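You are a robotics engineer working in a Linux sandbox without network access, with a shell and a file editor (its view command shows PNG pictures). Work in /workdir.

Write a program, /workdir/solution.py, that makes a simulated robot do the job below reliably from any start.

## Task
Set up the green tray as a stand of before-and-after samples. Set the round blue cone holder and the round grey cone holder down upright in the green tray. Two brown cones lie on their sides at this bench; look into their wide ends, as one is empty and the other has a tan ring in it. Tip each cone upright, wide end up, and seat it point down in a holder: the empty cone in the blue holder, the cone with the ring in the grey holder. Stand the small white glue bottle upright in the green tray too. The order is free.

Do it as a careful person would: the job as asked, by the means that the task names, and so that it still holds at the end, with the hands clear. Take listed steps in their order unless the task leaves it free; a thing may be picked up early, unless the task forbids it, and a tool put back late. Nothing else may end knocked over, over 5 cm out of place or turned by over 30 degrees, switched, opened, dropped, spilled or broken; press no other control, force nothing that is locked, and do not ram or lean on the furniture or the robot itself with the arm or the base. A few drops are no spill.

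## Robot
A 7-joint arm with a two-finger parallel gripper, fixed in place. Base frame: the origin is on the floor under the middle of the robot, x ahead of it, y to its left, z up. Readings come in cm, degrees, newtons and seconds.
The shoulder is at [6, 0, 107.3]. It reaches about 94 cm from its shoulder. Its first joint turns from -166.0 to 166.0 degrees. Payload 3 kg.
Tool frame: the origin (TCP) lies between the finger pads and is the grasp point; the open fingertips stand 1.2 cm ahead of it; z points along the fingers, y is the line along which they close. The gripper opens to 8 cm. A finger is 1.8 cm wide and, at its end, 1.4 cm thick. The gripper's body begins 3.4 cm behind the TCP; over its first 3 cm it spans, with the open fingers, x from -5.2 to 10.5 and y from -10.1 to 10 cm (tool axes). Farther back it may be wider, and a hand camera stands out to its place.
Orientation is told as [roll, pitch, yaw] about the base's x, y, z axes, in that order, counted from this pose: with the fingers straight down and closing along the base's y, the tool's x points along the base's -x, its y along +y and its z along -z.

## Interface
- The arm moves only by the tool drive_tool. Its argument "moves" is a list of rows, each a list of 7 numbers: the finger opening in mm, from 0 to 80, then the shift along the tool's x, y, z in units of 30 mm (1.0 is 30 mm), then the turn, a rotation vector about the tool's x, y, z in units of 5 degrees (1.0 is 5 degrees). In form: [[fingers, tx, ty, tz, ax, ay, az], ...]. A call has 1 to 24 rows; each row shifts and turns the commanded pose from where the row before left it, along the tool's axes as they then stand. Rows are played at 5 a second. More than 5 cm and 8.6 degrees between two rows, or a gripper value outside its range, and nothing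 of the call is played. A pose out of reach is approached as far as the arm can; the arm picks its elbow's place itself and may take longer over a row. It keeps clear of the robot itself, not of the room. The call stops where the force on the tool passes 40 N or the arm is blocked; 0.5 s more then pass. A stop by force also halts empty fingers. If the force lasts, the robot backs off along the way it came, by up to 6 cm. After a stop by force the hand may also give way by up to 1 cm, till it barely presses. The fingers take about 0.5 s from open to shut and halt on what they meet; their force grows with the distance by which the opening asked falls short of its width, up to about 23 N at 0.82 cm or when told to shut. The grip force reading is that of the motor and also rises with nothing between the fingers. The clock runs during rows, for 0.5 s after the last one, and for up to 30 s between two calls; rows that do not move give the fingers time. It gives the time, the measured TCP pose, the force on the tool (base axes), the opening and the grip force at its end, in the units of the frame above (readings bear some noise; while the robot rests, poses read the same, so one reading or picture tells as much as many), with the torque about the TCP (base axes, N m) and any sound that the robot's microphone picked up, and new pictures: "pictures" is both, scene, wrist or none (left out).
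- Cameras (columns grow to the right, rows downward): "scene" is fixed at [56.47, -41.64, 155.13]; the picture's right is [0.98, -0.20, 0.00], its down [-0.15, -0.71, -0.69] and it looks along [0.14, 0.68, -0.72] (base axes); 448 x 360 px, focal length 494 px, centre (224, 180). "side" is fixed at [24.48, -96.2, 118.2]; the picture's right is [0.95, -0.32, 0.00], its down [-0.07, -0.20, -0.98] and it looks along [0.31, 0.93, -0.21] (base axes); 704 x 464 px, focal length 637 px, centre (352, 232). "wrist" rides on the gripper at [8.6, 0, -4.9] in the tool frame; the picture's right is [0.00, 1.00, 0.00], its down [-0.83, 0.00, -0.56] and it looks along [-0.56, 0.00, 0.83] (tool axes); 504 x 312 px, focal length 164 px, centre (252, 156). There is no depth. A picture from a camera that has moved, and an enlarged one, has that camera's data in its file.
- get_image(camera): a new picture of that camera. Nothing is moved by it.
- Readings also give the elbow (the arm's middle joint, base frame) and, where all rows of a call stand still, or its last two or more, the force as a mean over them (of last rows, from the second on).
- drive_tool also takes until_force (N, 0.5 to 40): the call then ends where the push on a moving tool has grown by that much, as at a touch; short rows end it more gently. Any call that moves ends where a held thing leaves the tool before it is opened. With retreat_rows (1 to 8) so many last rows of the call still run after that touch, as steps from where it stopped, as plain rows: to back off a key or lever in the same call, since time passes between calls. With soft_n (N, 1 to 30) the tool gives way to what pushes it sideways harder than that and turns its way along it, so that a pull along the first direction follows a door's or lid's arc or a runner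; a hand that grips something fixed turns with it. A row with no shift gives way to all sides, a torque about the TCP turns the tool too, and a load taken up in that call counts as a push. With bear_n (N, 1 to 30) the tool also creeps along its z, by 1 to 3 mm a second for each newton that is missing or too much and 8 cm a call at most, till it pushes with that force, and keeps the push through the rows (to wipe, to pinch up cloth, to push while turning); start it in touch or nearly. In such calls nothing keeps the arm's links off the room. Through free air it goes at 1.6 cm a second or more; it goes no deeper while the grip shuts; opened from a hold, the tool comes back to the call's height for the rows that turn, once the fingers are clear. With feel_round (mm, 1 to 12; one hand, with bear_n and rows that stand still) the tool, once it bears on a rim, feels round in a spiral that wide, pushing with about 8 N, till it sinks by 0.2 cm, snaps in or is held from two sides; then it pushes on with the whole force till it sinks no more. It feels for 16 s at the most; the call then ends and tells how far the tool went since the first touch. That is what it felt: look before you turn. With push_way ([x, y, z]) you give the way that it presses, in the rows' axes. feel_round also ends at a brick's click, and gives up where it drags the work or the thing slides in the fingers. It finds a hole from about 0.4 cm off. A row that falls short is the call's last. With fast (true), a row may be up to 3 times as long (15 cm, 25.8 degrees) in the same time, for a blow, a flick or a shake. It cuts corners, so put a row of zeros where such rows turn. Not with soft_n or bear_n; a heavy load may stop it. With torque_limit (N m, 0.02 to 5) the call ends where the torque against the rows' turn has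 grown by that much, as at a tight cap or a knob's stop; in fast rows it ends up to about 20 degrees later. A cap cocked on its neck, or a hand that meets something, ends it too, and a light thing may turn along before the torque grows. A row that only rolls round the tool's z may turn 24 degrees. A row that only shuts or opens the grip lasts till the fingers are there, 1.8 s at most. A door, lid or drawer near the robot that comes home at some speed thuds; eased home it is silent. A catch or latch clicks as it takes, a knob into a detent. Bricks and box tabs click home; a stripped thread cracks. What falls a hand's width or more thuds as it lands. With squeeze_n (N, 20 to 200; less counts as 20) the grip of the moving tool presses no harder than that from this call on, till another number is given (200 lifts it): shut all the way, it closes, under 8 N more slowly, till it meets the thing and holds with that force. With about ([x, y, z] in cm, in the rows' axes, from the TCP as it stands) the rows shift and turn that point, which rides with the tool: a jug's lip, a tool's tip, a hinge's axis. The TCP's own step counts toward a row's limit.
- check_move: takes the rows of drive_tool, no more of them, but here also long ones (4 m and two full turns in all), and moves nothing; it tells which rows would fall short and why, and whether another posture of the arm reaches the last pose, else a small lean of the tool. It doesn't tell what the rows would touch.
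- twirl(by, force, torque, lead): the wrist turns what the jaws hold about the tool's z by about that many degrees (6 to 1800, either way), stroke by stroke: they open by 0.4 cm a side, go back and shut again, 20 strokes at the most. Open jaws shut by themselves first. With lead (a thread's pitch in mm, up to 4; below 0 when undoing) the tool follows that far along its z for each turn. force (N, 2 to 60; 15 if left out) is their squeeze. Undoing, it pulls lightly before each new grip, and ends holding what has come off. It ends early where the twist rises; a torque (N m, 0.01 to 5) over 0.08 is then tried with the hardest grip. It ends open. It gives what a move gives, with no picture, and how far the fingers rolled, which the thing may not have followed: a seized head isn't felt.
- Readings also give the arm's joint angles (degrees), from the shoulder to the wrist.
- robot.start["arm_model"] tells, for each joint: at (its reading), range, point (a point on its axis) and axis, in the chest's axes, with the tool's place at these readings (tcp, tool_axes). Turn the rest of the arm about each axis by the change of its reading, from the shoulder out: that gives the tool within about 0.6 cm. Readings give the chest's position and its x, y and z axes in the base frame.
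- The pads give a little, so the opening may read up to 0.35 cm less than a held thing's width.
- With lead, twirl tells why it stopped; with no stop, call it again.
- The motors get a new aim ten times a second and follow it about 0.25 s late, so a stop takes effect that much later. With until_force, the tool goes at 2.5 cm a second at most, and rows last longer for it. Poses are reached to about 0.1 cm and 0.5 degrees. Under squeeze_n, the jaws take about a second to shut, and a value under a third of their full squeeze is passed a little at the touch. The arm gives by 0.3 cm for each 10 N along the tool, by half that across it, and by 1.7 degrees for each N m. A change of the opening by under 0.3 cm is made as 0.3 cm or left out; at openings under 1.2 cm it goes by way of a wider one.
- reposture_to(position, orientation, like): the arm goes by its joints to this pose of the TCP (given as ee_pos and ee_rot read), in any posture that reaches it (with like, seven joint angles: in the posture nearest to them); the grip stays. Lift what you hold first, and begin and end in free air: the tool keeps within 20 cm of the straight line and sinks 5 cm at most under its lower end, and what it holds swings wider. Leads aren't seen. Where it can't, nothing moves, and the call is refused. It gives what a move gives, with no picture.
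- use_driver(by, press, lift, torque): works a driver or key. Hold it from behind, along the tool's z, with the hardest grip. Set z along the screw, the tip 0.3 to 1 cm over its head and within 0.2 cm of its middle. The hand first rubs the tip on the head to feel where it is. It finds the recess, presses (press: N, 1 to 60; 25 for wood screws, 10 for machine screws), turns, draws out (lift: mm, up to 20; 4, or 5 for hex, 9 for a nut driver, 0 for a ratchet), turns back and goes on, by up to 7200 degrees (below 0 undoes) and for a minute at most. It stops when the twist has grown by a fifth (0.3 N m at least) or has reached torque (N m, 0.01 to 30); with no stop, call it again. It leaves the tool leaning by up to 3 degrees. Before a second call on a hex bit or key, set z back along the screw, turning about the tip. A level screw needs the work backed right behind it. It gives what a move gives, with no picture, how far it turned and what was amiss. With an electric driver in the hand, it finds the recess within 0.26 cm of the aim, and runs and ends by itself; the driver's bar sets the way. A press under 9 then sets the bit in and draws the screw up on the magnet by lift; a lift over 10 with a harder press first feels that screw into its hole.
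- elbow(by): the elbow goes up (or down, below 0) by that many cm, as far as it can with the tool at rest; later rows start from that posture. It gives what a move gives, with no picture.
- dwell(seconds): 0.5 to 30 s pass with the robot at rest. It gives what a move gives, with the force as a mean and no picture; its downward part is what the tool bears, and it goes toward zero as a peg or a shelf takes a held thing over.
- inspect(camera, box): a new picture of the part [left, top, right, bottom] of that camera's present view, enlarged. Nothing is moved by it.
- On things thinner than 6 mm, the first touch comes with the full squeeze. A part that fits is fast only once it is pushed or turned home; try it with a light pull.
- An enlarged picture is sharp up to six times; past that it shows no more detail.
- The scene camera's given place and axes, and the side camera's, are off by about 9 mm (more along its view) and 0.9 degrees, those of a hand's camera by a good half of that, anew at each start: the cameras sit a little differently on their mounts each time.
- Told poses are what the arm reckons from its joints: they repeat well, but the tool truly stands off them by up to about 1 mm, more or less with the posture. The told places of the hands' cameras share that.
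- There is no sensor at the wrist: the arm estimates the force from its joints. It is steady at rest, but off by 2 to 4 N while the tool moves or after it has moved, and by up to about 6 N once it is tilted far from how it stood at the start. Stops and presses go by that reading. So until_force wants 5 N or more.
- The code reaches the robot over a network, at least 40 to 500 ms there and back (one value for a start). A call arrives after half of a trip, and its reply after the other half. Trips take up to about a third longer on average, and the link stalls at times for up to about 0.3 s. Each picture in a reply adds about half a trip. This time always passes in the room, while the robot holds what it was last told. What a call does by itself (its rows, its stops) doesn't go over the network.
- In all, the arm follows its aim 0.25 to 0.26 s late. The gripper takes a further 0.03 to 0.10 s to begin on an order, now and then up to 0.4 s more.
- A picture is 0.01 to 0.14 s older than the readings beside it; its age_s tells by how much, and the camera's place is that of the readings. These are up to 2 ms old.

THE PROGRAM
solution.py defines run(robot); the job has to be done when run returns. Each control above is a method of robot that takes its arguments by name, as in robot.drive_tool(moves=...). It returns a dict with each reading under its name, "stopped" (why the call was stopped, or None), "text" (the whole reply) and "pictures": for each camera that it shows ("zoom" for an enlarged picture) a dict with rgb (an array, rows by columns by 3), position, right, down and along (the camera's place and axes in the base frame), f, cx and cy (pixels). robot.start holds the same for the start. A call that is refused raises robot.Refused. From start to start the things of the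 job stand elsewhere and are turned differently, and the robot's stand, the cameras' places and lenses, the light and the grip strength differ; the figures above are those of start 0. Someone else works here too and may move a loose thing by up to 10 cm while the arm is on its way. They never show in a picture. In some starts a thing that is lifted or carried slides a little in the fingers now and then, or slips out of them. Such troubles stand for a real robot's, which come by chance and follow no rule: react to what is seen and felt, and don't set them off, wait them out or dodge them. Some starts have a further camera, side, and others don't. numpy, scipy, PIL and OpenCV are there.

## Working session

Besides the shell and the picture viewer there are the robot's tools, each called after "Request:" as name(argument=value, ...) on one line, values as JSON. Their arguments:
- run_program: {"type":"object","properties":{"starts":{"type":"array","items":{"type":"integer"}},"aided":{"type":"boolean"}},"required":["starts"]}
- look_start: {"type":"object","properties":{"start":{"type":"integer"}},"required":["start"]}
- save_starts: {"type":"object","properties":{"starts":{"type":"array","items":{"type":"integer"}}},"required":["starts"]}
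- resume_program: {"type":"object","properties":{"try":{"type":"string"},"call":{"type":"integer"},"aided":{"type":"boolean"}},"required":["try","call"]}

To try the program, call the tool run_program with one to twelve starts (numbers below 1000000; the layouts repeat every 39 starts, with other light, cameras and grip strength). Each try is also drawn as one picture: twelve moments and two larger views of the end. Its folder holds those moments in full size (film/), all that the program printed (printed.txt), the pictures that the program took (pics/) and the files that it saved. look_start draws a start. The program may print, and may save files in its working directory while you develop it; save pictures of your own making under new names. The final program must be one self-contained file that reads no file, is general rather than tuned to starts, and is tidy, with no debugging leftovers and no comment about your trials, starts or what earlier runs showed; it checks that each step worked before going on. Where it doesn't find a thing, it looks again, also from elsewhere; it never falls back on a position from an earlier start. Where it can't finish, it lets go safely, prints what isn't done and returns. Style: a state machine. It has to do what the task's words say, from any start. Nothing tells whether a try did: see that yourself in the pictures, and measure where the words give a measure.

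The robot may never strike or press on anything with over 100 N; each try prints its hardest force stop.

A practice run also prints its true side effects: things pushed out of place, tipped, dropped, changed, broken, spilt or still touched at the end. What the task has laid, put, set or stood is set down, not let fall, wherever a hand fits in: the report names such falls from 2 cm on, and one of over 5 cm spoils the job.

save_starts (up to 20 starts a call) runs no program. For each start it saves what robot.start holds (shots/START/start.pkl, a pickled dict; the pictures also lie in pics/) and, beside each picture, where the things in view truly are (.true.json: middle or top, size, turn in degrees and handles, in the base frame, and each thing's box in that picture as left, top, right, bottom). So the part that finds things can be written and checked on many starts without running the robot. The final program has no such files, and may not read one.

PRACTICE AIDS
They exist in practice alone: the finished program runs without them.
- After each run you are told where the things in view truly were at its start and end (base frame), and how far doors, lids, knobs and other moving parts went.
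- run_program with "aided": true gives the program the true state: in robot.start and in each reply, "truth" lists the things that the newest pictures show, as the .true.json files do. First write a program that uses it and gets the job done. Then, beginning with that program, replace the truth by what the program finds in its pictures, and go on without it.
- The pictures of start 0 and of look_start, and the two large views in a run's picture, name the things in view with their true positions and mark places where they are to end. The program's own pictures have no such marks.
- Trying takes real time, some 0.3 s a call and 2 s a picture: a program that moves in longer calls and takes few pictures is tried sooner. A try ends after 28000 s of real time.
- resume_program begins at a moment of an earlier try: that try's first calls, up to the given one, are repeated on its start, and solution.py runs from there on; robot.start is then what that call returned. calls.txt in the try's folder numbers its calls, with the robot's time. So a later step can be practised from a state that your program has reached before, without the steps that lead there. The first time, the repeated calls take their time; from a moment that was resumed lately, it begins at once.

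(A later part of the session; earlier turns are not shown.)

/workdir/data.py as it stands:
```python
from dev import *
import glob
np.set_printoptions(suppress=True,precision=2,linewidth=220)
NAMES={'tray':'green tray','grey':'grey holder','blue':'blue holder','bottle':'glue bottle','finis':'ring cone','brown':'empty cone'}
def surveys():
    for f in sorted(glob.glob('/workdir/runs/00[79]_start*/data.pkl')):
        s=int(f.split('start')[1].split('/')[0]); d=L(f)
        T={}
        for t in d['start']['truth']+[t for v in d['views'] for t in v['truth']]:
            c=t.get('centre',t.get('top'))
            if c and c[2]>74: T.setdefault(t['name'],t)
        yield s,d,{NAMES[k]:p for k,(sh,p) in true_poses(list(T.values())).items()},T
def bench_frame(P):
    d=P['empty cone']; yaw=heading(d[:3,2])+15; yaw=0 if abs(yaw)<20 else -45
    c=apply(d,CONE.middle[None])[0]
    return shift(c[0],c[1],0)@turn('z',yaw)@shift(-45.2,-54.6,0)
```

Request:
run_program(starts=[408,409,410,411,412,413,414,415,416,417,418,419])

```text
start 408: the program ran to its end; ended at 400 s after 238 calls; force stops 0; side effects: none; picture: runs/068_start408/film.png
truly, at the start (base frame, cm): cone holder middle [34.1, 85.8, 77.6], turned -15.0 degrees; green packing tray top [13.0, 66.0, 75.4], turned 0.0 degrees; cone holder middle [33.0, 56.0, 77.6], turned 0.0 degrees; brown cone middle [45.2, 54.6, 76.8], turned 75.0 degrees; blue cone holder top [34.1, 85.8, 75.5], turned -15.0 degrees; finished cone middle [7.6, 58.7, 77.2], turned 175.0 degrees; grey cone holder top [33.0, 56.0, 75.5], turned 0.0 degrees; glue bottle middle [55.8, 58.2, 80.4], turned -5.0 degrees
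truly, at the end (base frame, cm): cone holder middle [18.3, 74.3, 78.0], turned 20.0 degrees; green packing tray top [13.0, 66.0, 75.4], turned 0.0 degrees; cone holder middle [7.6, 74.2, 78.0], turned 28.0 degrees; brown cone middle [18.3, 74.3, 80.8], turned -160.0 degrees; blue cone holder top [18.3, 74.3, 75.9], turned 20.0 degrees; finished cone middle [7.6, 74.2, 80.8], turned 148.0 degrees; grey cone holder top [7.6, 74.2, 75.9], turned 28.0 degrees; glue bottle middle [12.9, 57.8, 80.8], turned -158.0 degrees; green packing tray middle [13.0, 66.0, 77.5], turned 0.0 degrees; black backpack middle [-14.2, 74.6, 82.5], turned 0.0 degrees; tied cable coil middle [4.0, 91.5, 75.8], turned -60.0 degrees; orange box middle [10.0, 105.7, 117.0], turned 6.0 degrees; marker pen middle [-2.5, 104.2, 115.4], turned -4.0 degrees; blue label box middle [19.5, 106.5, 115.9], turned 6.0 degrees
truly, parts that move: drill feed lever turns from 0 (shut) to 75 (open) degrees: -0 at the start, -0 to -0 on the way, -0 at the end
The ring cone slipped out of the fingers.
The glue bottle slipped out of the fingers.
The stand of samples is set up.

start 409: the program ran to its end; ended at 247 s after 126 calls; force stops 0; side effects: none; picture: runs/068_start409/film.png
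truly, at the start (base frame, cm): cone holder middle [46.9, 73.2, 77.6], turned -88.0 degrees; green packing tray top [13.0, 71.0, 75.4], turned 0.0 degrees; cone holder middle [33.0, 61.0, 77.6], turned 0.0 degrees; brown cone middle [45.2, 59.6, 76.8], turned 75.0 degrees; blue cone holder top [46.9, 73.2, 75.5], turned -88.0 degrees; finished cone middle [7.6, 63.7, 77.2], turned 175.0 degrees; grey cone holder top [33.0, 61.0, 75.5], turned 0.0 degrees; glue bottle middle [58.2, 71.7, 80.4], turned -161.0 degrees
truly, at the end (base frame, cm): cone holder middle [12.9, 62.8, 78.0], turned -37.0 degrees; green packing tray top [13.0, 71.0, 75.4], turned 0.0 degrees; cone holder middle [7.5, 79.1, 78.0], turned -91.0 degrees; brown cone middle [12.9, 62.8, 80.8], turned 143.0 degrees; blue cone holder top [12.9, 62.8, 75.9], turned -37.0 degrees; finished cone middle [7.5, 79.1, 80.8], turned -151.0 degrees; grey cone holder top [7.5, 79.1, 75.9], turned -91.0 degrees; glue bottle middle [13.0, 71.0, 80.8], turned -102.0 degrees; green packing tray middle [13.0, 71.0, 77.5], turned 0.0 degrees; black backpack middle [-14.2, 79.6, 82.5], turned 0.0 degrees; tied cable coil middle [4.0, 96.5, 75.8], turned -60.0 degrees; orange box middle [10.0, 110.7, 117.0], turned 6.0 degrees; marker pen middle [-2.5, 109.2, 115.4], turned -4.0 degrees; blue label box middle [19.5, 111.5, 115.9], turned 6.0 degrees; marker pen middle [32.5, 108.8, 115.4], turned 3.0 degrees
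truly, parts that move: drill feed lever turns from 0 (shut) to 75 (open) degrees: -0 at the start, -0 to -0 on the way, -0 at the end
The stand of samples is set up.

start 410: the program ran to its end; ended at 244 s after 133 calls; force stops 0; side effects: none; picture: runs/068_start410/film.png
truly, at the start (base frame, cm): cone holder middle [40.8, 74.5, 77.6], turned 122.0 degrees; green packing tray top [13.0, 66.0, 75.4], turned 0.0 degrees; cone holder middle [33.0, 56.0, 77.6], turned 0.0 degrees; brown cone middle [45.2, 54.6, 76.8], turned 75.0 degrees; blue cone holder top [40.8, 74.5, 75.5], turned 122.0 degrees; finished cone middle [7.6, 58.7, 77.2], turned 175.0 degrees; grey cone holder top [33.0, 56.0, 75.5], turned 0.0 degrees; glue bottle middle [58.5, 72.0, 80.4], turned 111.0 degrees; green packing tray middle [13.0, 66.0, 77.5], turned 0.0 degrees
truly, at the end (base frame, cm): cone holder middle [12.9, 57.9, 78.0], turned 142.0 degrees; green packing tray top [13.0, 66.0, 75.4], turned 0.0 degrees; cone holder middle [7.4, 74.3, 78.0], turned 30.0 degrees; brown cone middle [12.9, 57.9, 80.8], turned 142.0 degrees; blue cone holder top [12.9, 57.9, 75.9], turned 142.0 degrees; finished cone middle [7.4, 74.3, 80.8], turned -150.0 degrees; grey cone holder top [7.4, 74.3, 75.9], turned 30.0 degrees; glue bottle middle [12.9, 66.2, 80.8], turned 143.0 degrees; green packing tray middle [13.0, 66.0, 77.5], turned 0.0 degrees; black backpack middle [-14.2, 74.6, 82.5], turned 0.0 degrees; tied cable coil middle [4.0, 91.5, 75.8], turned -60.0 degrees; marker pen middle [-2.5, 104.2, 115.4], turned -4.0 degrees; orange box middle [10.0, 105.7, 117.0], turned 6.0 degrees; blue label box middle [19.5, 106.5, 115.9], turned 6.0 degrees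; marker pen middle [32.5, 103.8, 115.4], turned 3.0 degrees
The stand of samples is set up.

start 411: the program ran to its end; ended at 227 s after 127 calls; force stops 0; side effects: none; picture: runs/068_start411/film.png
truly, at the start (base frame, cm): cone holder middle [37.3, 79.0, 77.6], turned -19.0 degrees; green packing tray top [13.0, 71.0, 75.4], turned 0.0 degrees; cone holder middle [33.0, 61.0, 77.6], turned 0.0 degrees; brown cone middle [45.2, 59.6, 76.8], turned 75.0 degrees; blue cone holder top [37.3, 79.0, 75.5], turned -19.0 degrees; finished cone middle [7.6, 63.7, 77.2], turned 175.0 degrees; grey cone holder top [33.0, 61.0, 75.5], turned 0.0 degrees; glue bottle middle [48.6, 75.1, 80.4], turned -53.0 degrees
truly, at the end (base frame, cm): cone holder middle [12.9, 62.8, 78.0], turned -37.0 degrees; green packing tray top [13.0, 71.0, 75.4], turned 0.0 degrees; cone holder middle [7.7, 78.9, 78.0], turned -106.0 degrees; brown cone middle [12.9, 62.8, 80.8], turned 143.0 degrees; blue cone holder top [12.9, 62.8, 75.9], turned -37.0 degrees; finished cone middle [7.7, 78.9, 80.8], turned -166.0 degrees; grey cone holder top [7.7, 78.9, 75.9], turned -106.0 degrees; glue bottle middle [13.1, 71.0, 80.8], turned 6.0 degrees; green packing tray middle [13.0, 71.0, 77.5], turned 0.0 degrees; black backpack middle [-14.2, 79.6, 82.5], turned 0.0 degrees; tied cable coil middle [4.0, 96.5, 75.8], turned -60.0 degrees; orange box middle [10.0, 110.7, 117.0], turned 6.0 degrees; marker pen middle [-2.5, 109.2, 115.4], turned -4.0 degrees; blue label box middle [19.5, 111.5, 115.9], turned 6.0 degrees; marker pen middle [32.5, 108.8, 115.4], turned 3.0 degrees
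The stand of samples is set up.

start 412: the program ran to its end; ended at 235 s after 128 calls; force stops 0; side effects: none; picture: runs/068_start412/film.png
truly, at the start (base frame, cm): cone holder middle [43.3, 68.8, 77.6], turned -42.0 degrees; green packing tray top [13.0, 66.0, 75.4], turned 0.0 degrees; cone holder middle [33.0, 56.0, 77.6], turned 0.0 degrees; brown cone middle [45.2, 54.6, 76.8], turned 75.0 degrees; blue cone holder top [43.3, 68.8, 75.5], turned -42.0 degrees; finished cone middle [7.6, 58.7, 77.2], turned 175.0 degrees; grey cone holder top [33.0, 56.0, 75.5], turned 0.0 degrees; glue bottle middle [66.1, 53.8, 80.4], turned 0.0 degrees
truly, at the end (base frame, cm): cone holder middle [18.5, 66.0, 78.0], turned -38.0 degrees; green packing tray top [13.0, 66.0, 75.4], turned 0.0 degrees; cone holder middle [7.4, 74.1, 78.0], turned -30.0 degrees; brown cone middle [18.5, 66.0, 80.8], turned 142.0 degrees; blue cone holder top [18.5, 66.0, 75.9], turned -38.0 degrees; finished cone middle [7.4, 74.1, 80.8], turned -150.0 degrees; grey cone holder top [7.4, 74.1, 75.9], turned -30.0 degrees; glue bottle middle [13.0, 57.7, 80.8], turned -89.0 degrees; green packing tray middle [13.0, 66.0, 77.5], turned 0.0 degrees; black backpack middle [-14.2, 74.6, 82.5], turned 0.0 degrees; tied cable coil middle [4.0, 91.5, 75.8], turned -60.0 degrees; marker pen middle [-2.5, 104.2, 115.4], turned -4.0 degrees; orange box middle [10.0, 105.7, 117.0], turned 6.0 degrees; blue label box middle [19.5, 106.5, 115.9], turned 6.0 degrees; drill feed lever middle [-35.3, 68.7, 111.5], turned to -0.0 degrees (shut 0.0, open 75.0)
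truly, parts that move: drill feed lever turns from 0 (shut) to 75 (open) degrees: -0 at the start, -0 to -0 on the way, -0 at the end
The stand of samples is set up.

start 413: the program ran to its end; ended at 322 s after 177 calls; force stops 0; side effects: none; picture: runs/068_start413/film.png
truly, at the start (base frame, cm): cone holder middle [92.7, 27.2, 77.6], turned -61.0 degrees; green packing tray top [55.9, 37.5, 75.4], turned -45.0 degrees; cone holder middle [78.1, 30.2, 77.6], turned -38.0 degrees; brown cone middle [70.6, 6.6, 76.8], turned 30.0 degrees; blue cone holder top [92.7, 27.2, 75.5], turned -61.0 degrees; finished cone middle [46.9, 36.1, 77.2], turned 130.0 degrees; grey cone holder top [78.1, 30.2, 75.5], turned -38.0 degrees; glue bottle middle [89.8, 7.1, 80.4], turned -112.0 degrees; green packing tray middle [55.9, 37.5, 77.5], turned -45.0 degrees; black backpack middle [42.7, 62.8, 82.5], turned -45.0 degrees
truly, at the end (base frame, cm): cone holder middle [50.0, 31.6, 78.0], turned -25.0 degrees; green packing tray top [55.9, 37.5, 75.4], turned -45.0 degrees; cone holder middle [61.6, 43.4, 78.0], turned 37.0 degrees; brown cone middle [50.0, 31.6, 80.8], turned 95.0 degrees; blue cone holder top [50.0, 31.6, 75.9], turned -25.0 degrees; finished cone middle [61.6, 43.4, 80.8], turned 97.0 degrees; grey cone holder top [61.6, 43.4, 75.9], turned 37.0 degrees; glue bottle middle [55.9, 37.5, 80.8], turned -52.0 degrees; green packing tray middle [55.9, 37.5, 77.5], turned -45.0 degrees; black backpack middle [42.7, 62.8, 82.5], turned -45.0 degrees; tied cable coil middle [67.5, 61.9, 75.8], turned -105.0 degrees; orange box middle [81.8, 67.7, 117.0], turned -39.0 degrees; marker pen middle [71.9, 75.4, 115.4],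 turned -49.0 degrees; blue label box middle [89.1, 61.5, 115.9], turned -39.0 degrees; marker pen middle [96.4, 50.4, 115.4], turned -42.0 degrees
truly, parts that move: drill feed lever turns from 0 (shut) to 75 (open) degrees: -0 at the start, -0 to -0 on the way, -0 at the end
The blue holder slipped out of the fingers.
The blue holder slipped out of the fingers.
The stand of samples is set up.

start 414: the program ran to its end; ended at 257 s after 152 calls; force stops 0; side effects: none; picture: runs/068_start414/film.png
truly, at the start (base frame, cm): cone holder middle [85.7, 39.1, 77.6], turned 151.0 degrees; green packing tray top [55.8, 37.5, 75.4], turned -45.0 degrees; cone holder middle [62.9, 16.3, 77.6], turned -45.0 degrees; brown cone middle [70.6, 6.7, 76.8], turned 30.0 degrees; blue cone holder top [85.7, 39.1, 75.5], turned 151.0 degrees; finished cone middle [46.9, 36.2, 77.2], turned 130.0 degrees; grey cone holder top [62.9, 16.3, 75.5], turned -45.0 degrees; glue bottle middle [92.5, -0.5, 80.4], turned -104.0 degrees
truly, at the end (base frame, cm): cone holder middle [59.9, 33.5, 78.0], turned -89.0 degrees; green packing tray top [55.8, 37.5, 75.4], turned -45.0 degrees; cone holder middle [57.7, 47.3, 78.0], turned -154.0 degrees; brown cone middle [59.9, 33.5, 80.8], turned -149.0 degrees; finished cone middle [57.7, 47.2, 80.8], turned 146.0 degrees; grey cone holder top [57.7, 47.3, 75.9], turned -154.0 degrees; glue bottle middle [50.3, 31.5, 80.8], turned -125.0 degrees; green packing tray middle [55.8, 37.5, 77.5], turned -45.0 degrees; black backpack middle [42.7, 62.8, 82.5], turned -45.0 degrees; tied cable coil middle [67.5, 61.9, 75.8], turned -105.0 degrees; orange box middle [81.8, 67.7, 117.0], turned -39.0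 degrees; marker pen middle [71.9, 75.5, 115.4], turned -49.0 degrees; blue label box middle [89.1, 61.6, 115.9], turned -39.0 degrees; marker pen middle [96.4, 50.5, 115.4], turned -42.0 degrees
truly, parts that move: drill feed lever turns from 0 (shut) to 75 (open) degrees: -0 at the start, -0 to -0 on the way, -0 at the end
The stand of samples is set up.

start 415: the program ran to its end; ended at 353 s after 182 calls; force stops 0; side effects: none; picture: runs/068_start415/film.png
truly, at the start (base frame, cm): cone holder middle [45.1, 67.9, 77.6], turned 115.0 degrees; green packing tray top [13.0, 66.0, 75.4], turned 0.0 degrees; cone holder middle [33.0, 56.0, 77.6], turned 0.0 degrees; brown cone middle [45.2, 54.6, 76.8], turned 75.0 degrees; blue cone holder top [45.1, 67.9, 75.5], turned 115.0 degrees; finished cone middle [7.6, 58.7, 77.2], turned 175.0 degrees; grey cone holder top [33.0, 56.0, 75.5], turned 0.0 degrees; glue bottle middle [66.2, 61.4, 80.4], turned 86.0 degrees; black backpack middle [-14.2, 74.6, 82.5], turned 0.0 degrees; backpack strap middle [-11.2, 48.6, 67.6]; green packing tray middle [13.0, 66.0, 77.5], turned 0.0 degrees; backpack strap middle [-19.7, 48.5, 64.6]; drill switch middle [-42.0, 57.8, 106.4], turned to -12.0 degrees (shut -12.0, open 12.0); drill quill middle [-42.0, 63.0, 102.0], slid to -0.0 (shut 0.0, open 4.6); drill chuck middle [-42.0, 63.0, 95.0], turned to 0.0 degrees (shut 0.0, open 360.0)
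truly, at the end (base frame, cm): cone holder middle [18.6, 66.0, 78.0], turned 145.0 degrees; green packing tray top [13.0, 66.0, 75.4], turned 0.0 degrees; cone holder middle [7.2, 74.2, 78.0], turned 15.0 degrees; brown cone middle [7.6, 67.0, 77.2], turned 116.0 degrees; blue cone holder top [18.6, 66.0, 75.9], turned 145.0 degrees; finished cone middle [7.2, 74.2, 80.8], turned -165.0 degrees; grey cone holder top [7.2, 74.2, 75.9], turned 15.0 degrees; glue bottle middle [13.0, 57.8, 80.8], turned 4.0 degrees; tan ring middle [74.0, 56.6, 77.1], turned -74.0 degrees; tan ring middle [73.6, 58.5, 77.5], turned -117.0 degrees; tan ring middle [74.6, 53.6, 75.8], turned 169.0 degrees; tan ring middle [74.0, 63.5, 77.3], turned -169.0 degrees; tan ring middle [74.3, 63.9, 75.8], turned -62.0 degrees
truly, parts that move: drill switch turns from -12 (shut) to 12 (open) degrees: -12 at the start, -12 to -12 on the way, -12 at the end; drill quill slides from 0 (shut) to 46 (open) mm: -0 at the start, -0 to -0 on the way, -0 at the end; drill chuck turns from 0 (shut) to 360 (open) degrees: 0 at the start, 0 to 0 on the way, 0 at the end
The grey holder slipped out of the fingers.
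The empty cone slipped out of the fingers.
Not in place: empty cone

start 416: the program ran to its end; ended at 258 s after 137 calls; force stops 0; side effects: none; picture: runs/068_start416/film.png
truly, at the start (base frame, cm): cone holder middle [91.2, 24.2, 77.6], turned 126.0 degrees; green packing tray top [59.4, 41.0, 75.4], turned -45.0 degrees; cone holder middle [66.5, 19.8, 77.6], turned -45.0 degrees; brown cone middle [74.2, 10.2, 76.8], turned 30.0 degrees; blue cone holder top [91.2, 24.2, 75.5], turned 126.0 degrees; finished cone middle [50.4, 39.7, 77.2], turned 130.0 degrees; grey cone holder top [66.5, 19.8, 75.5], turned -45.0 degrees; glue bottle middle [91.0, 9.0, 80.4], turned 175.0 degrees; green packing tray middle [59.4, 41.0, 77.5], turned -45.0 degrees
truly, at the end (base frame, cm): cone holder middle [53.6, 35.1, 78.0], turned -7.0 degrees; green packing tray top [59.4, 41.0, 75.4], turned -45.0 degrees; cone holder middle [69.2, 42.8, 78.0], turned -86.0 degrees; brown cone middle [53.6, 35.1, 80.8], turned 113.0 degrees; blue cone holder top [53.6, 35.1, 75.9], turned -7.0 degrees; finished cone middle [69.2, 42.8, 80.8], turned 94.0 degrees; grey cone holder top [69.2, 42.8, 75.9], turned -86.0 degrees; glue bottle middle [61.2, 51.1, 80.8], turned -63.0 degrees; green packing tray middle [59.4, 41.0, 77.5], turned -45.0 degrees; black backpack middle [46.3, 66.3, 82.5], turned -45.0 degrees; tied cable coil middle [71.1, 65.4, 75.8], turned -105.0 degrees; orange box middle [85.3, 71.2, 117.0], turned -39.0 degrees; marker pen middle [75.4, 79.0, 115.4], turned -49.0 degrees; blue label box middle [92.6, 65.1, 115.9], turned -39.0 degrees; marker pen middle [99.9, 54.0, 115.4], turned -42.0 degrees
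truly, parts that move: drill feed lever turns from 0 (shut) to 75 (open) degrees: -0 at the start, -0 to -0 on the way, -0 at the end
The stand of samples is set up.

start 417: the program ran to its end; ended at 241 s after 135 calls; force stops 0; side effects: none; picture: runs/068_start417/film.png
truly, at the start (base frame, cm): cone holder middle [75.6, 45.3, 77.6], turned 27.0 degrees; green packing tray top [53.3, 35.1, 75.4], turned 136.0 degrees; cone holder middle [62.9, 16.3, 77.6], turned -45.0 degrees; brown cone middle [70.6, 6.6, 76.8], turned 30.0 degrees; blue cone holder top [75.6, 45.3, 75.5], turned 27.0 degrees; finished cone middle [62.3, 36.5, 77.2], turned -49.0 degrees; grey cone holder top [62.9, 16.3, 75.5], turned -45.0 degrees; glue bottle middle [82.9, -6.3, 80.4], turned 79.0 degrees; green packing tray middle [53.3, 35.1, 77.5], turned 136.0 degrees
truly, at the end (base frame, cm): cone holder middle [58.8, 40.9, 78.0], turned 37.0 degrees; green packing tray top [53.3, 35.1, 75.4], turned 136.0 degrees; cone holder middle [47.7, 29.2, 78.0], turned 35.0 degrees; brown cone middle [58.8, 40.9, 80.8], turned -143.0 degrees; blue cone holder top [58.8, 40.9, 75.9], turned 37.0 degrees; finished cone middle [47.7, 29.2, 80.8], turned -85.0 degrees; grey cone holder top [47.7, 29.2, 75.9], turned 35.0 degrees; glue bottle middle [53.2, 35.0, 80.8], turned 18.0 degrees; green packing tray middle [53.3, 35.1, 77.5], turned 136.0 degrees; black backpack middle [42.7, 62.8, 82.5], turned -45.0 degrees; tied cable coil middle [67.5, 61.9, 75.8], turned -105.0 degrees; marker pen middle [71.9, 75.4, 115.4], turned -49.0 degrees; orange box middle [81.8, 67.7, 117.0], turned -39.0 degrees
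The stand of samples is set up.

start 418: the program ran to its end; ended at 278 s after 133 calls; force stops 0; side effects: none; picture: runs/068_start418/film.png
truly, at the start (base frame, cm): cone holder middle [40.6, 72.5, 77.6], turned 31.0 degrees; green packing tray top [13.0, 66.0, 75.4], turned 0.0 degrees; cone holder middle [33.3, 59.5, 77.6], turned 91.0 degrees; brown cone middle [45.2, 54.6, 76.8], turned 75.0 degrees; blue cone holder top [40.6, 72.5, 75.5], turned 31.0 degrees; finished cone middle [7.6, 58.7, 77.2], turned 175.0 degrees; grey cone holder top [33.3, 59.5, 75.5], turned 91.0 degrees; glue bottle middle [56.1, 64.8, 80.4], turned 16.0 degrees; tan ring middle [74.6, 53.6, 75.8], turned 169.0 degrees; tan ring middle [74.0, 56.6, 77.1], turned -74.0 degrees; green packing tray middle [13.0, 66.0, 77.5], turned 0.0 degrees
truly, at the end (base frame, cm): cone holder middle [12.8, 57.9, 78.0], turned 20.0 degrees; green packing tray top [13.0, 66.0, 75.4], turned 0.0 degrees; cone holder middle [7.4, 74.2, 78.0], turned 88.0 degrees; brown cone middle [12.8, 57.9, 80.8], turned 140.0 degrees; blue cone holder top [12.8, 57.9, 75.9], turned 20.0 degrees; finished cone middle [7.4, 74.2, 80.8], turned -152.0 degrees; grey cone holder top [7.4, 74.2, 75.9], turned 88.0 degrees; glue bottle middle [12.9, 66.3, 80.8], turned 57.0 degrees; green packing tray middle [13.0, 66.0, 77.5], turned 0.0 degrees; black backpack middle [-14.2, 74.6, 82.5], turned 0.0 degrees; tied cable coil middle [4.0, 91.5, 75.8], turned -60.0 degrees; marker pen middle [32.5, 103.8, 115.4], turned 3.0 degrees; drill feed lever middle [-35.3, 68.7, 111.5], turned to -0.0 degrees (shut 0.0, open 75.0)
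truly, parts that move: drill feed lever turns from 0 (shut) to 75 (open) degrees: -0 at the start, -0 to -0 on the way, -0 at the end
The stand of samples is set up.

start 419: the program ran to its end; ended at 301 s after 180 calls; force stops 0; side effects: none; picture: runs/068_start419/film.png
truly, at the start (base frame, cm): cone holder middle [34.8, 86.0, 77.6], turned 43.0 degrees; green packing tray top [13.0, 71.0, 75.4], turned 0.0 degrees; cone holder middle [33.0, 61.0, 77.6], turned 0.0 degrees; brown cone middle [45.2, 59.6, 76.8], turned 75.0 degrees; blue cone holder top [34.8, 86.0, 75.5], turned 43.0 degrees; finished cone middle [7.6, 63.7, 77.2], turned 175.0 degrees; grey cone holder top [33.0, 61.0, 75.5], turned 0.0 degrees; glue bottle middle [48.8, 75.5, 80.4], turned -158.0 degrees; drill switch middle [-42.0, 62.8, 106.4], turned to -12.0 degrees (shut -12.0, open 12.0); drill feed lever middle [-35.3, 73.7, 111.5], turned to -0.0 degrees (shut 0.0, open 75.0); backpack strap middle [-11.2, 53.6, 67.6]; drill quill middle [-42.0, 68.0, 102.0], slid to -0.0 (shut 0.0, open 4.6); black backpack middle [-14.2, 79.6, 82.5], turned 0.0 degrees; drill chuck middle [-42.0, 68.0, 95.0], turned to 0.0 degrees (shut 0.0, open 360.0)
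truly, at the end (base frame, cm): cone holder middle [13.1, 62.6, 78.0], turned 38.0 degrees; green packing tray top [13.0, 71.0, 75.4], turned 0.0 degrees; cone holder middle [7.5, 79.1, 78.0], turned -105.0 degrees; brown cone middle [13.1, 62.6, 80.8], turned 158.0 degrees; blue cone holder top [13.1, 62.6, 75.9], turned 38.0 degrees; finished cone middle [7.5, 79.1, 80.8], turned -165.0 degrees; grey cone holder top [7.5, 79.1, 75.9], turned -105.0 degrees; glue bottle middle [13.0, 71.1, 80.8], turned -124.0 degrees; green packing tray middle [13.0, 71.0, 77.5], turned 0.0 degrees; black backpack middle [-14.2, 79.6, 82.5], turned 0.0 degrees; tied cable coil middle [4.0, 96.5, 75.8], turned -60.0 degrees; orange box middle [10.0, 110.7, 117.0], turned 6.0 degrees; marker pen middle [-2.5, 109.2, 115.4], turned -4.0 degrees; blue label box middle [19.5, 111.5, 115.9], turned 6.0 degrees; marker pen middle [32.5, 108.8, 115.4], turned 3.0 degrees
truly, parts that move: drill switch turns from -12 (shut) to 12 (open) degrees: -12 at the start, -12 to -12 on the way, -12 at the end; drill feed lever turns from 0 (shut) to 75 (open) degrees: -0 at the start, -0 to -0 on the way, -0 at the end; drill quill slides from 0 (shut) to 46 (open) mm: -0 at the start, -0 to -0 on the way, -0 at the end; drill chuck turns from 0 (shut) to 360 (open) degrees: 0 at the start, 0 to 0 on the way, 0 at the end
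The blue holder slipped out of the fingers.
The stand of samples is set up.
```

View /workdir/runs/068_start415/film.png

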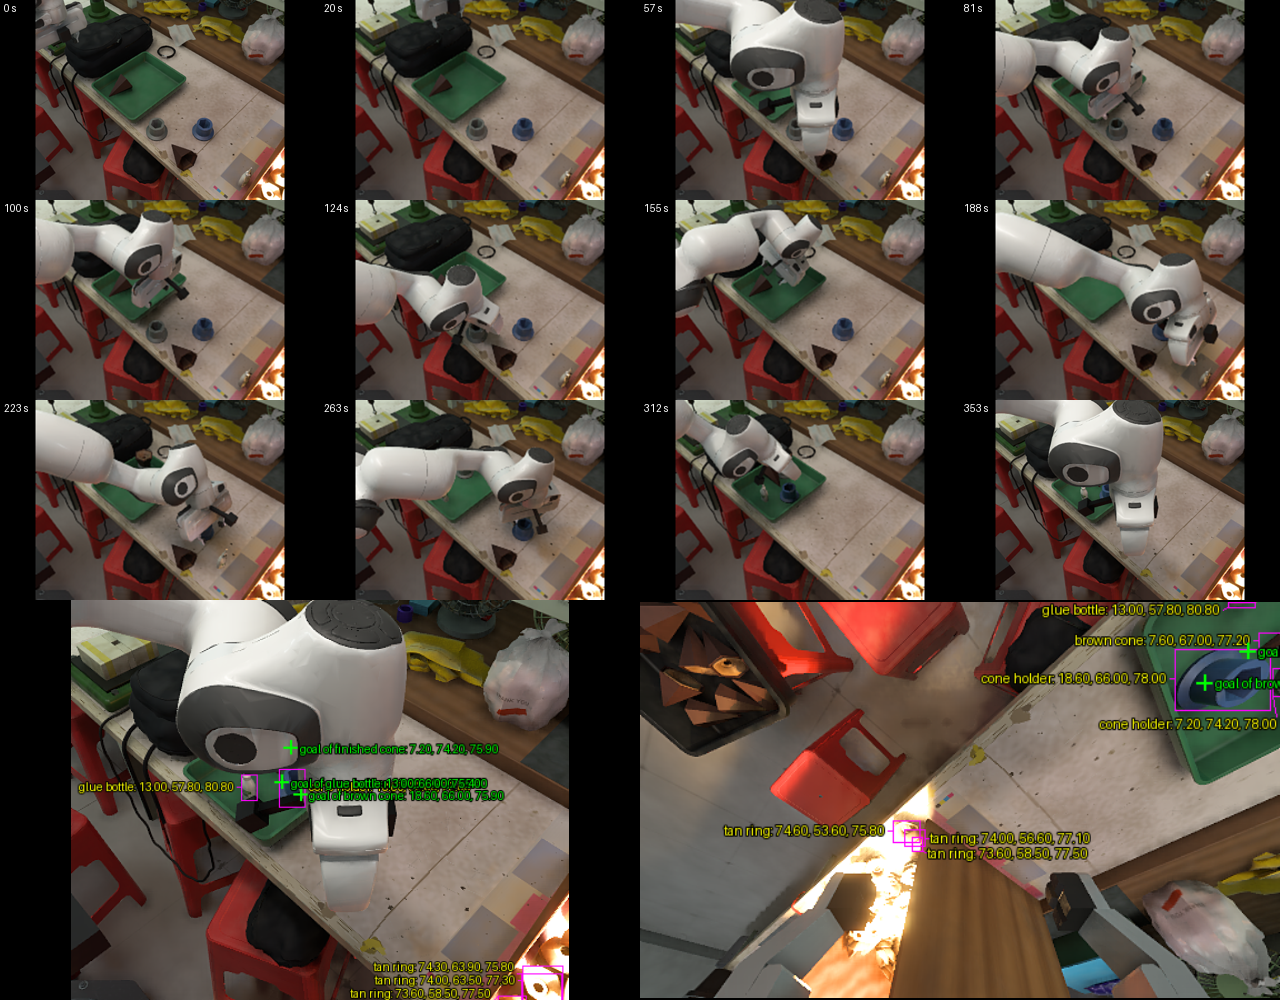

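```bash
cd /workdir; tail -42 runs/068_start415/calls.txt | tr '\n' ';'; ls runs/068_start415/pics | tail -24 | tr '\n' ' '; cat v/h1.py v/h2.py v/lg.py
```

```text
141 283.5 s drive_tool;142 283.8 s get_image;143 284.8 s check_move;144 285.1 s check_move;145 290.7 s drive_tool;146 294.3 s drive_tool;147 294.6 s get_image;148 296.8 s drive_tool;149 297.2 s get_image;150 298.8 s drive_tool;151 301.9 s drive_tool;152 303.5 s drive_tool;153 305.4 s drive_tool;154 305.7 s get_image;155 306.3 s check_move;156 311.6 s drive_tool;157 313.1 s drive_tool;158 314.7 s drive_tool;159 316.6 s drive_tool;160 317.0 s check_move;161 319.4 s drive_tool;162 319.7 s get_image;163 320.2 s check_move;164 324.3 s drive_tool;165 324.6 s get_image;166 329.4 s check_move;167 333.7 s drive_tool;168 334.0 s get_image;169 334.5 s check_move;170 338.7 s drive_tool;171 339.0 s get_image;172 339.9 s check_move;173 344.2 s drive_tool;174 344.5 s get_image;175 345.0 s check_move;176 348.0 s drive_tool;177 348.3 s get_image;178 348.8 s inspect;179 349.3 s check_move;180 352.4 s drive_tool;181 352.7 s get_image;182 353.1 s inspect;177_wrist.json 177_wrist.png 179_wrist.json 179_wrist.png 184_wrist.json 184_wrist.png 193_wrist.json 193_wrist.png 196_wrist.json 196_wrist.png 200_wrist.json 200_wrist.png 203_wrist.json 203_wrist.png 206_wrist.json 206_wrist.png 210_wrist.json 210_wrist.png 211_zoom.json 211_zoom.png 214_wrist.json 214_wrist.png 215_zoom.json 215_zoom.png from lg import *
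import time
def scene_at(r,k):
    d=RUN(r); sc=Scene(); sc.poses=dict(d['log'][k]['poses']); sc.furniture=d['furniture']
    first=next(x for x in d['log'] if x['state']=='identify')['poses']
    sc.bench=np.vstack([apply(p,SHAPES[n].corners[SHAPES[n].corners[:,2]==0])[:,:2] for n,p in first.items()]); return sc
def desc(T):
    r,a=polar(T[:3,3]); z=T[:3,2]
    return 'r%.1f a%.0f z%.1f tilt%.0f to%.0f'%(r,a,T[2,3],np.degrees(np.arccos(min(1,-z[2]))),wrap(heading(z)-a))
if __name__=='__main__':
    r='063:1083'; sc=scene_at(r,14); p=sc.poses['grey holder']; print(sc.middle('grey holder'),lean(p),heading(p[:3,2]),'gap',HOLDER.gaps(p[None],sc.points('grey holder')))
    g=grips_for(HOLDER); tools=p@g.poses; low=HAND.lowest(tools)-75; st=Postures(tools.reshape(-1,4,4)).strain.reshape(low.shape)
    gaps=HAND_ON_ITS_WAY_IN.gaps(tools.reshape(-1,4,4),sc.points('grey holder')).reshape(low.shape)
    for i,j in zip(*np.where((low>0.25)&np.isfinite(g.cost))):
        print('t%.0f'%(180-lean(g.poses[i,j])),desc(tools[i,j]),'low %.1f strain %.1f gap %.1f'%(low[i,j],st[i,j],gaps[i,j]))
    ims=[edges_im(VIEW(r,k),HOLDER,p,sc.things('grey holder'),k=3,half=60) for k in (12,13,44,45)]; cv2.imwrite('a.png',np.hstack(ims))
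from h1 import *
def chain(sc,verbose=False):
    seq=[]; worst=0
    for i in range(12):
        t=time.process_time(); m=Planner(sc).next_move(); worst=max(worst,time.process_time()-t)
        if m is None: break
        if verbose: print(m.name,m.final,'t%.0f'%(180-lean(m.grip)),desc(m.origin@m.grip),'|',desc(m.goal@m.grip),'lean %.0f'%lean(m.goal))
        sc.tries[m.name]+=1; sc.fallen.discard(m.name); seq.append(m.name[:2]+('' if m.final else "'"))
        if m.pull is not None: sc.poses[SEATS[m.name]]=m.pull@sc.poses[SEATS[m.name]]
        else: sc.poses[m.name]=m.goal
    return all(sc.is_done(n) for n in JOBS),' '.join(seq),worst
if __name__=='__main__':
    sc=scene_at('063:1083',14); sc.tries['grey holder']=1; sc.fallen.add('grey holder'); print(chain(sc,True))
import sys; sys.path.insert(0,'/workdir')
from data import *
from functools import lru_cache
@lru_cache(4)
def RUN(r):
    d=L('/workdir/runs/%s_start%s/data.pkl'%tuple(r.split(':')))
    d['mount']=inverse(Arm(type('R',(),dict(start=d['start']))).pose)@View(d['start']['pictures']['wrist']).told
    return d
def VIEW(r,k):
    d=RUN(r); e=d['log'][k]; v=View(e['pic'],d['mount'],e['opening']); v.camera=v.told@small_motion(e['error'] if e['state']!='survey' else d['log'][7]['error']); return v
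def TRUE(r,k): return {NAMES[n]:p for n,(sh,p) in true_poses([t for t in RUN(r)['log'][k]['truth'] if t.get('centre',t.get('top',[0,0,0]))[2]>74]).items()}
def edges_im(v,shape,pose,others=(),k=3,half=70,span=0.25):
    e=Edges(v,shape,pose,span,others); im=cv2.resize(v.rgb[:,:,::-1],None,fx=k,fy=k,interpolation=cv2.INTER_CUBIC)
    im=(255*(im/255.)**0.7).astype(np.uint8)
    P=v.project(apply(pose,e.points)); m=dot(P-e.pixels,e.normals) if len(P) else []
    for p,c,mm in zip(P,e.clear,m): cv2.circle(im,tuple(np.round((p+0.5)*k-0.5).astype(int)),2,(0,255,0) if c and abs(mm)<max(1,0.1*e.scale) else (0,0,255) if c else (255,0,0),-1)
    c=(v.project(apply(pose,shape.middle[None])[0])*k).astype(int); h=half*k
    im=cv2.copyMakeBorder(im,h,h,h,h,0); c=np.clip(c,0,v.size*k)
    return im[c[1]:c[1]+2*h,c[0]:c[0]+2*h]
def fk(m,q):
    T=np.eye(4); pts=[]
    for a,p,ax,x in zip(m['at'],m['point'],m['axis'],q):
        p=np.array(p)+[0,0,107.3]; pts.append(apply(T,p[None])[0]); T=T@shift(*p)@twist(np.array(ax)*(x-a))@shift(*-p)
    E=shift(*(np.array(m['tcp'])+[0,0,107.3])); E[:3,:3]=np.array(m['tool_axes']).T
    return T@E,np.array(pts)
```

```bash
cd /workdir && python - <<'E'
import cv2,numpy as np
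ims=[cv2.imread('runs/068_start415/pics/%s_wrist.png'%k) for k in (193,196,200,203)]
ims=[cv2.resize((255*(i/255.)**0.7).astype(np.uint8),None,fx=1.4,fy=1.4) for i in ims]
cv2.imwrite('/tmp/a.png',np.vstack([np.hstack(ims[:2]),np.hstack(ims[2:])]))
E
cat data.py | head -60
```

```text
from dev import *
import glob
np.set_printoptions(suppress=True,precision=2,linewidth=220)
NAMES={'tray':'green tray','grey':'grey holder','blue':'blue holder','bottle':'glue bottle','finis':'ring cone','brown':'empty cone'}
def surveys():
    for f in sorted(glob.glob('/workdir/runs/00[79]_start*/data.pkl')):
        s=int(f.split('start')[1].split('/')[0]); d=L(f)
        T={}
        for t in d['start']['truth']+[t for v in d['views'] for t in v['truth']]:
            c=t.get('centre',t.get('top'))
            if c and c[2]>74: T.setdefault(t['name'],t)
        yield s,d,{NAMES[k]:p for k,(sh,p) in true_poses(list(T.values())).items()},T
def bench_frame(P):
    d=P['empty cone']; yaw=heading(d[:3,2])+15; yaw=0 if abs(yaw)<20 else -45
    c=apply(d,CONE.middle[None])[0]
    return shift(c[0],c[1],0)@turn('z',yaw)@shift(-45.2,-54.6,0)
```

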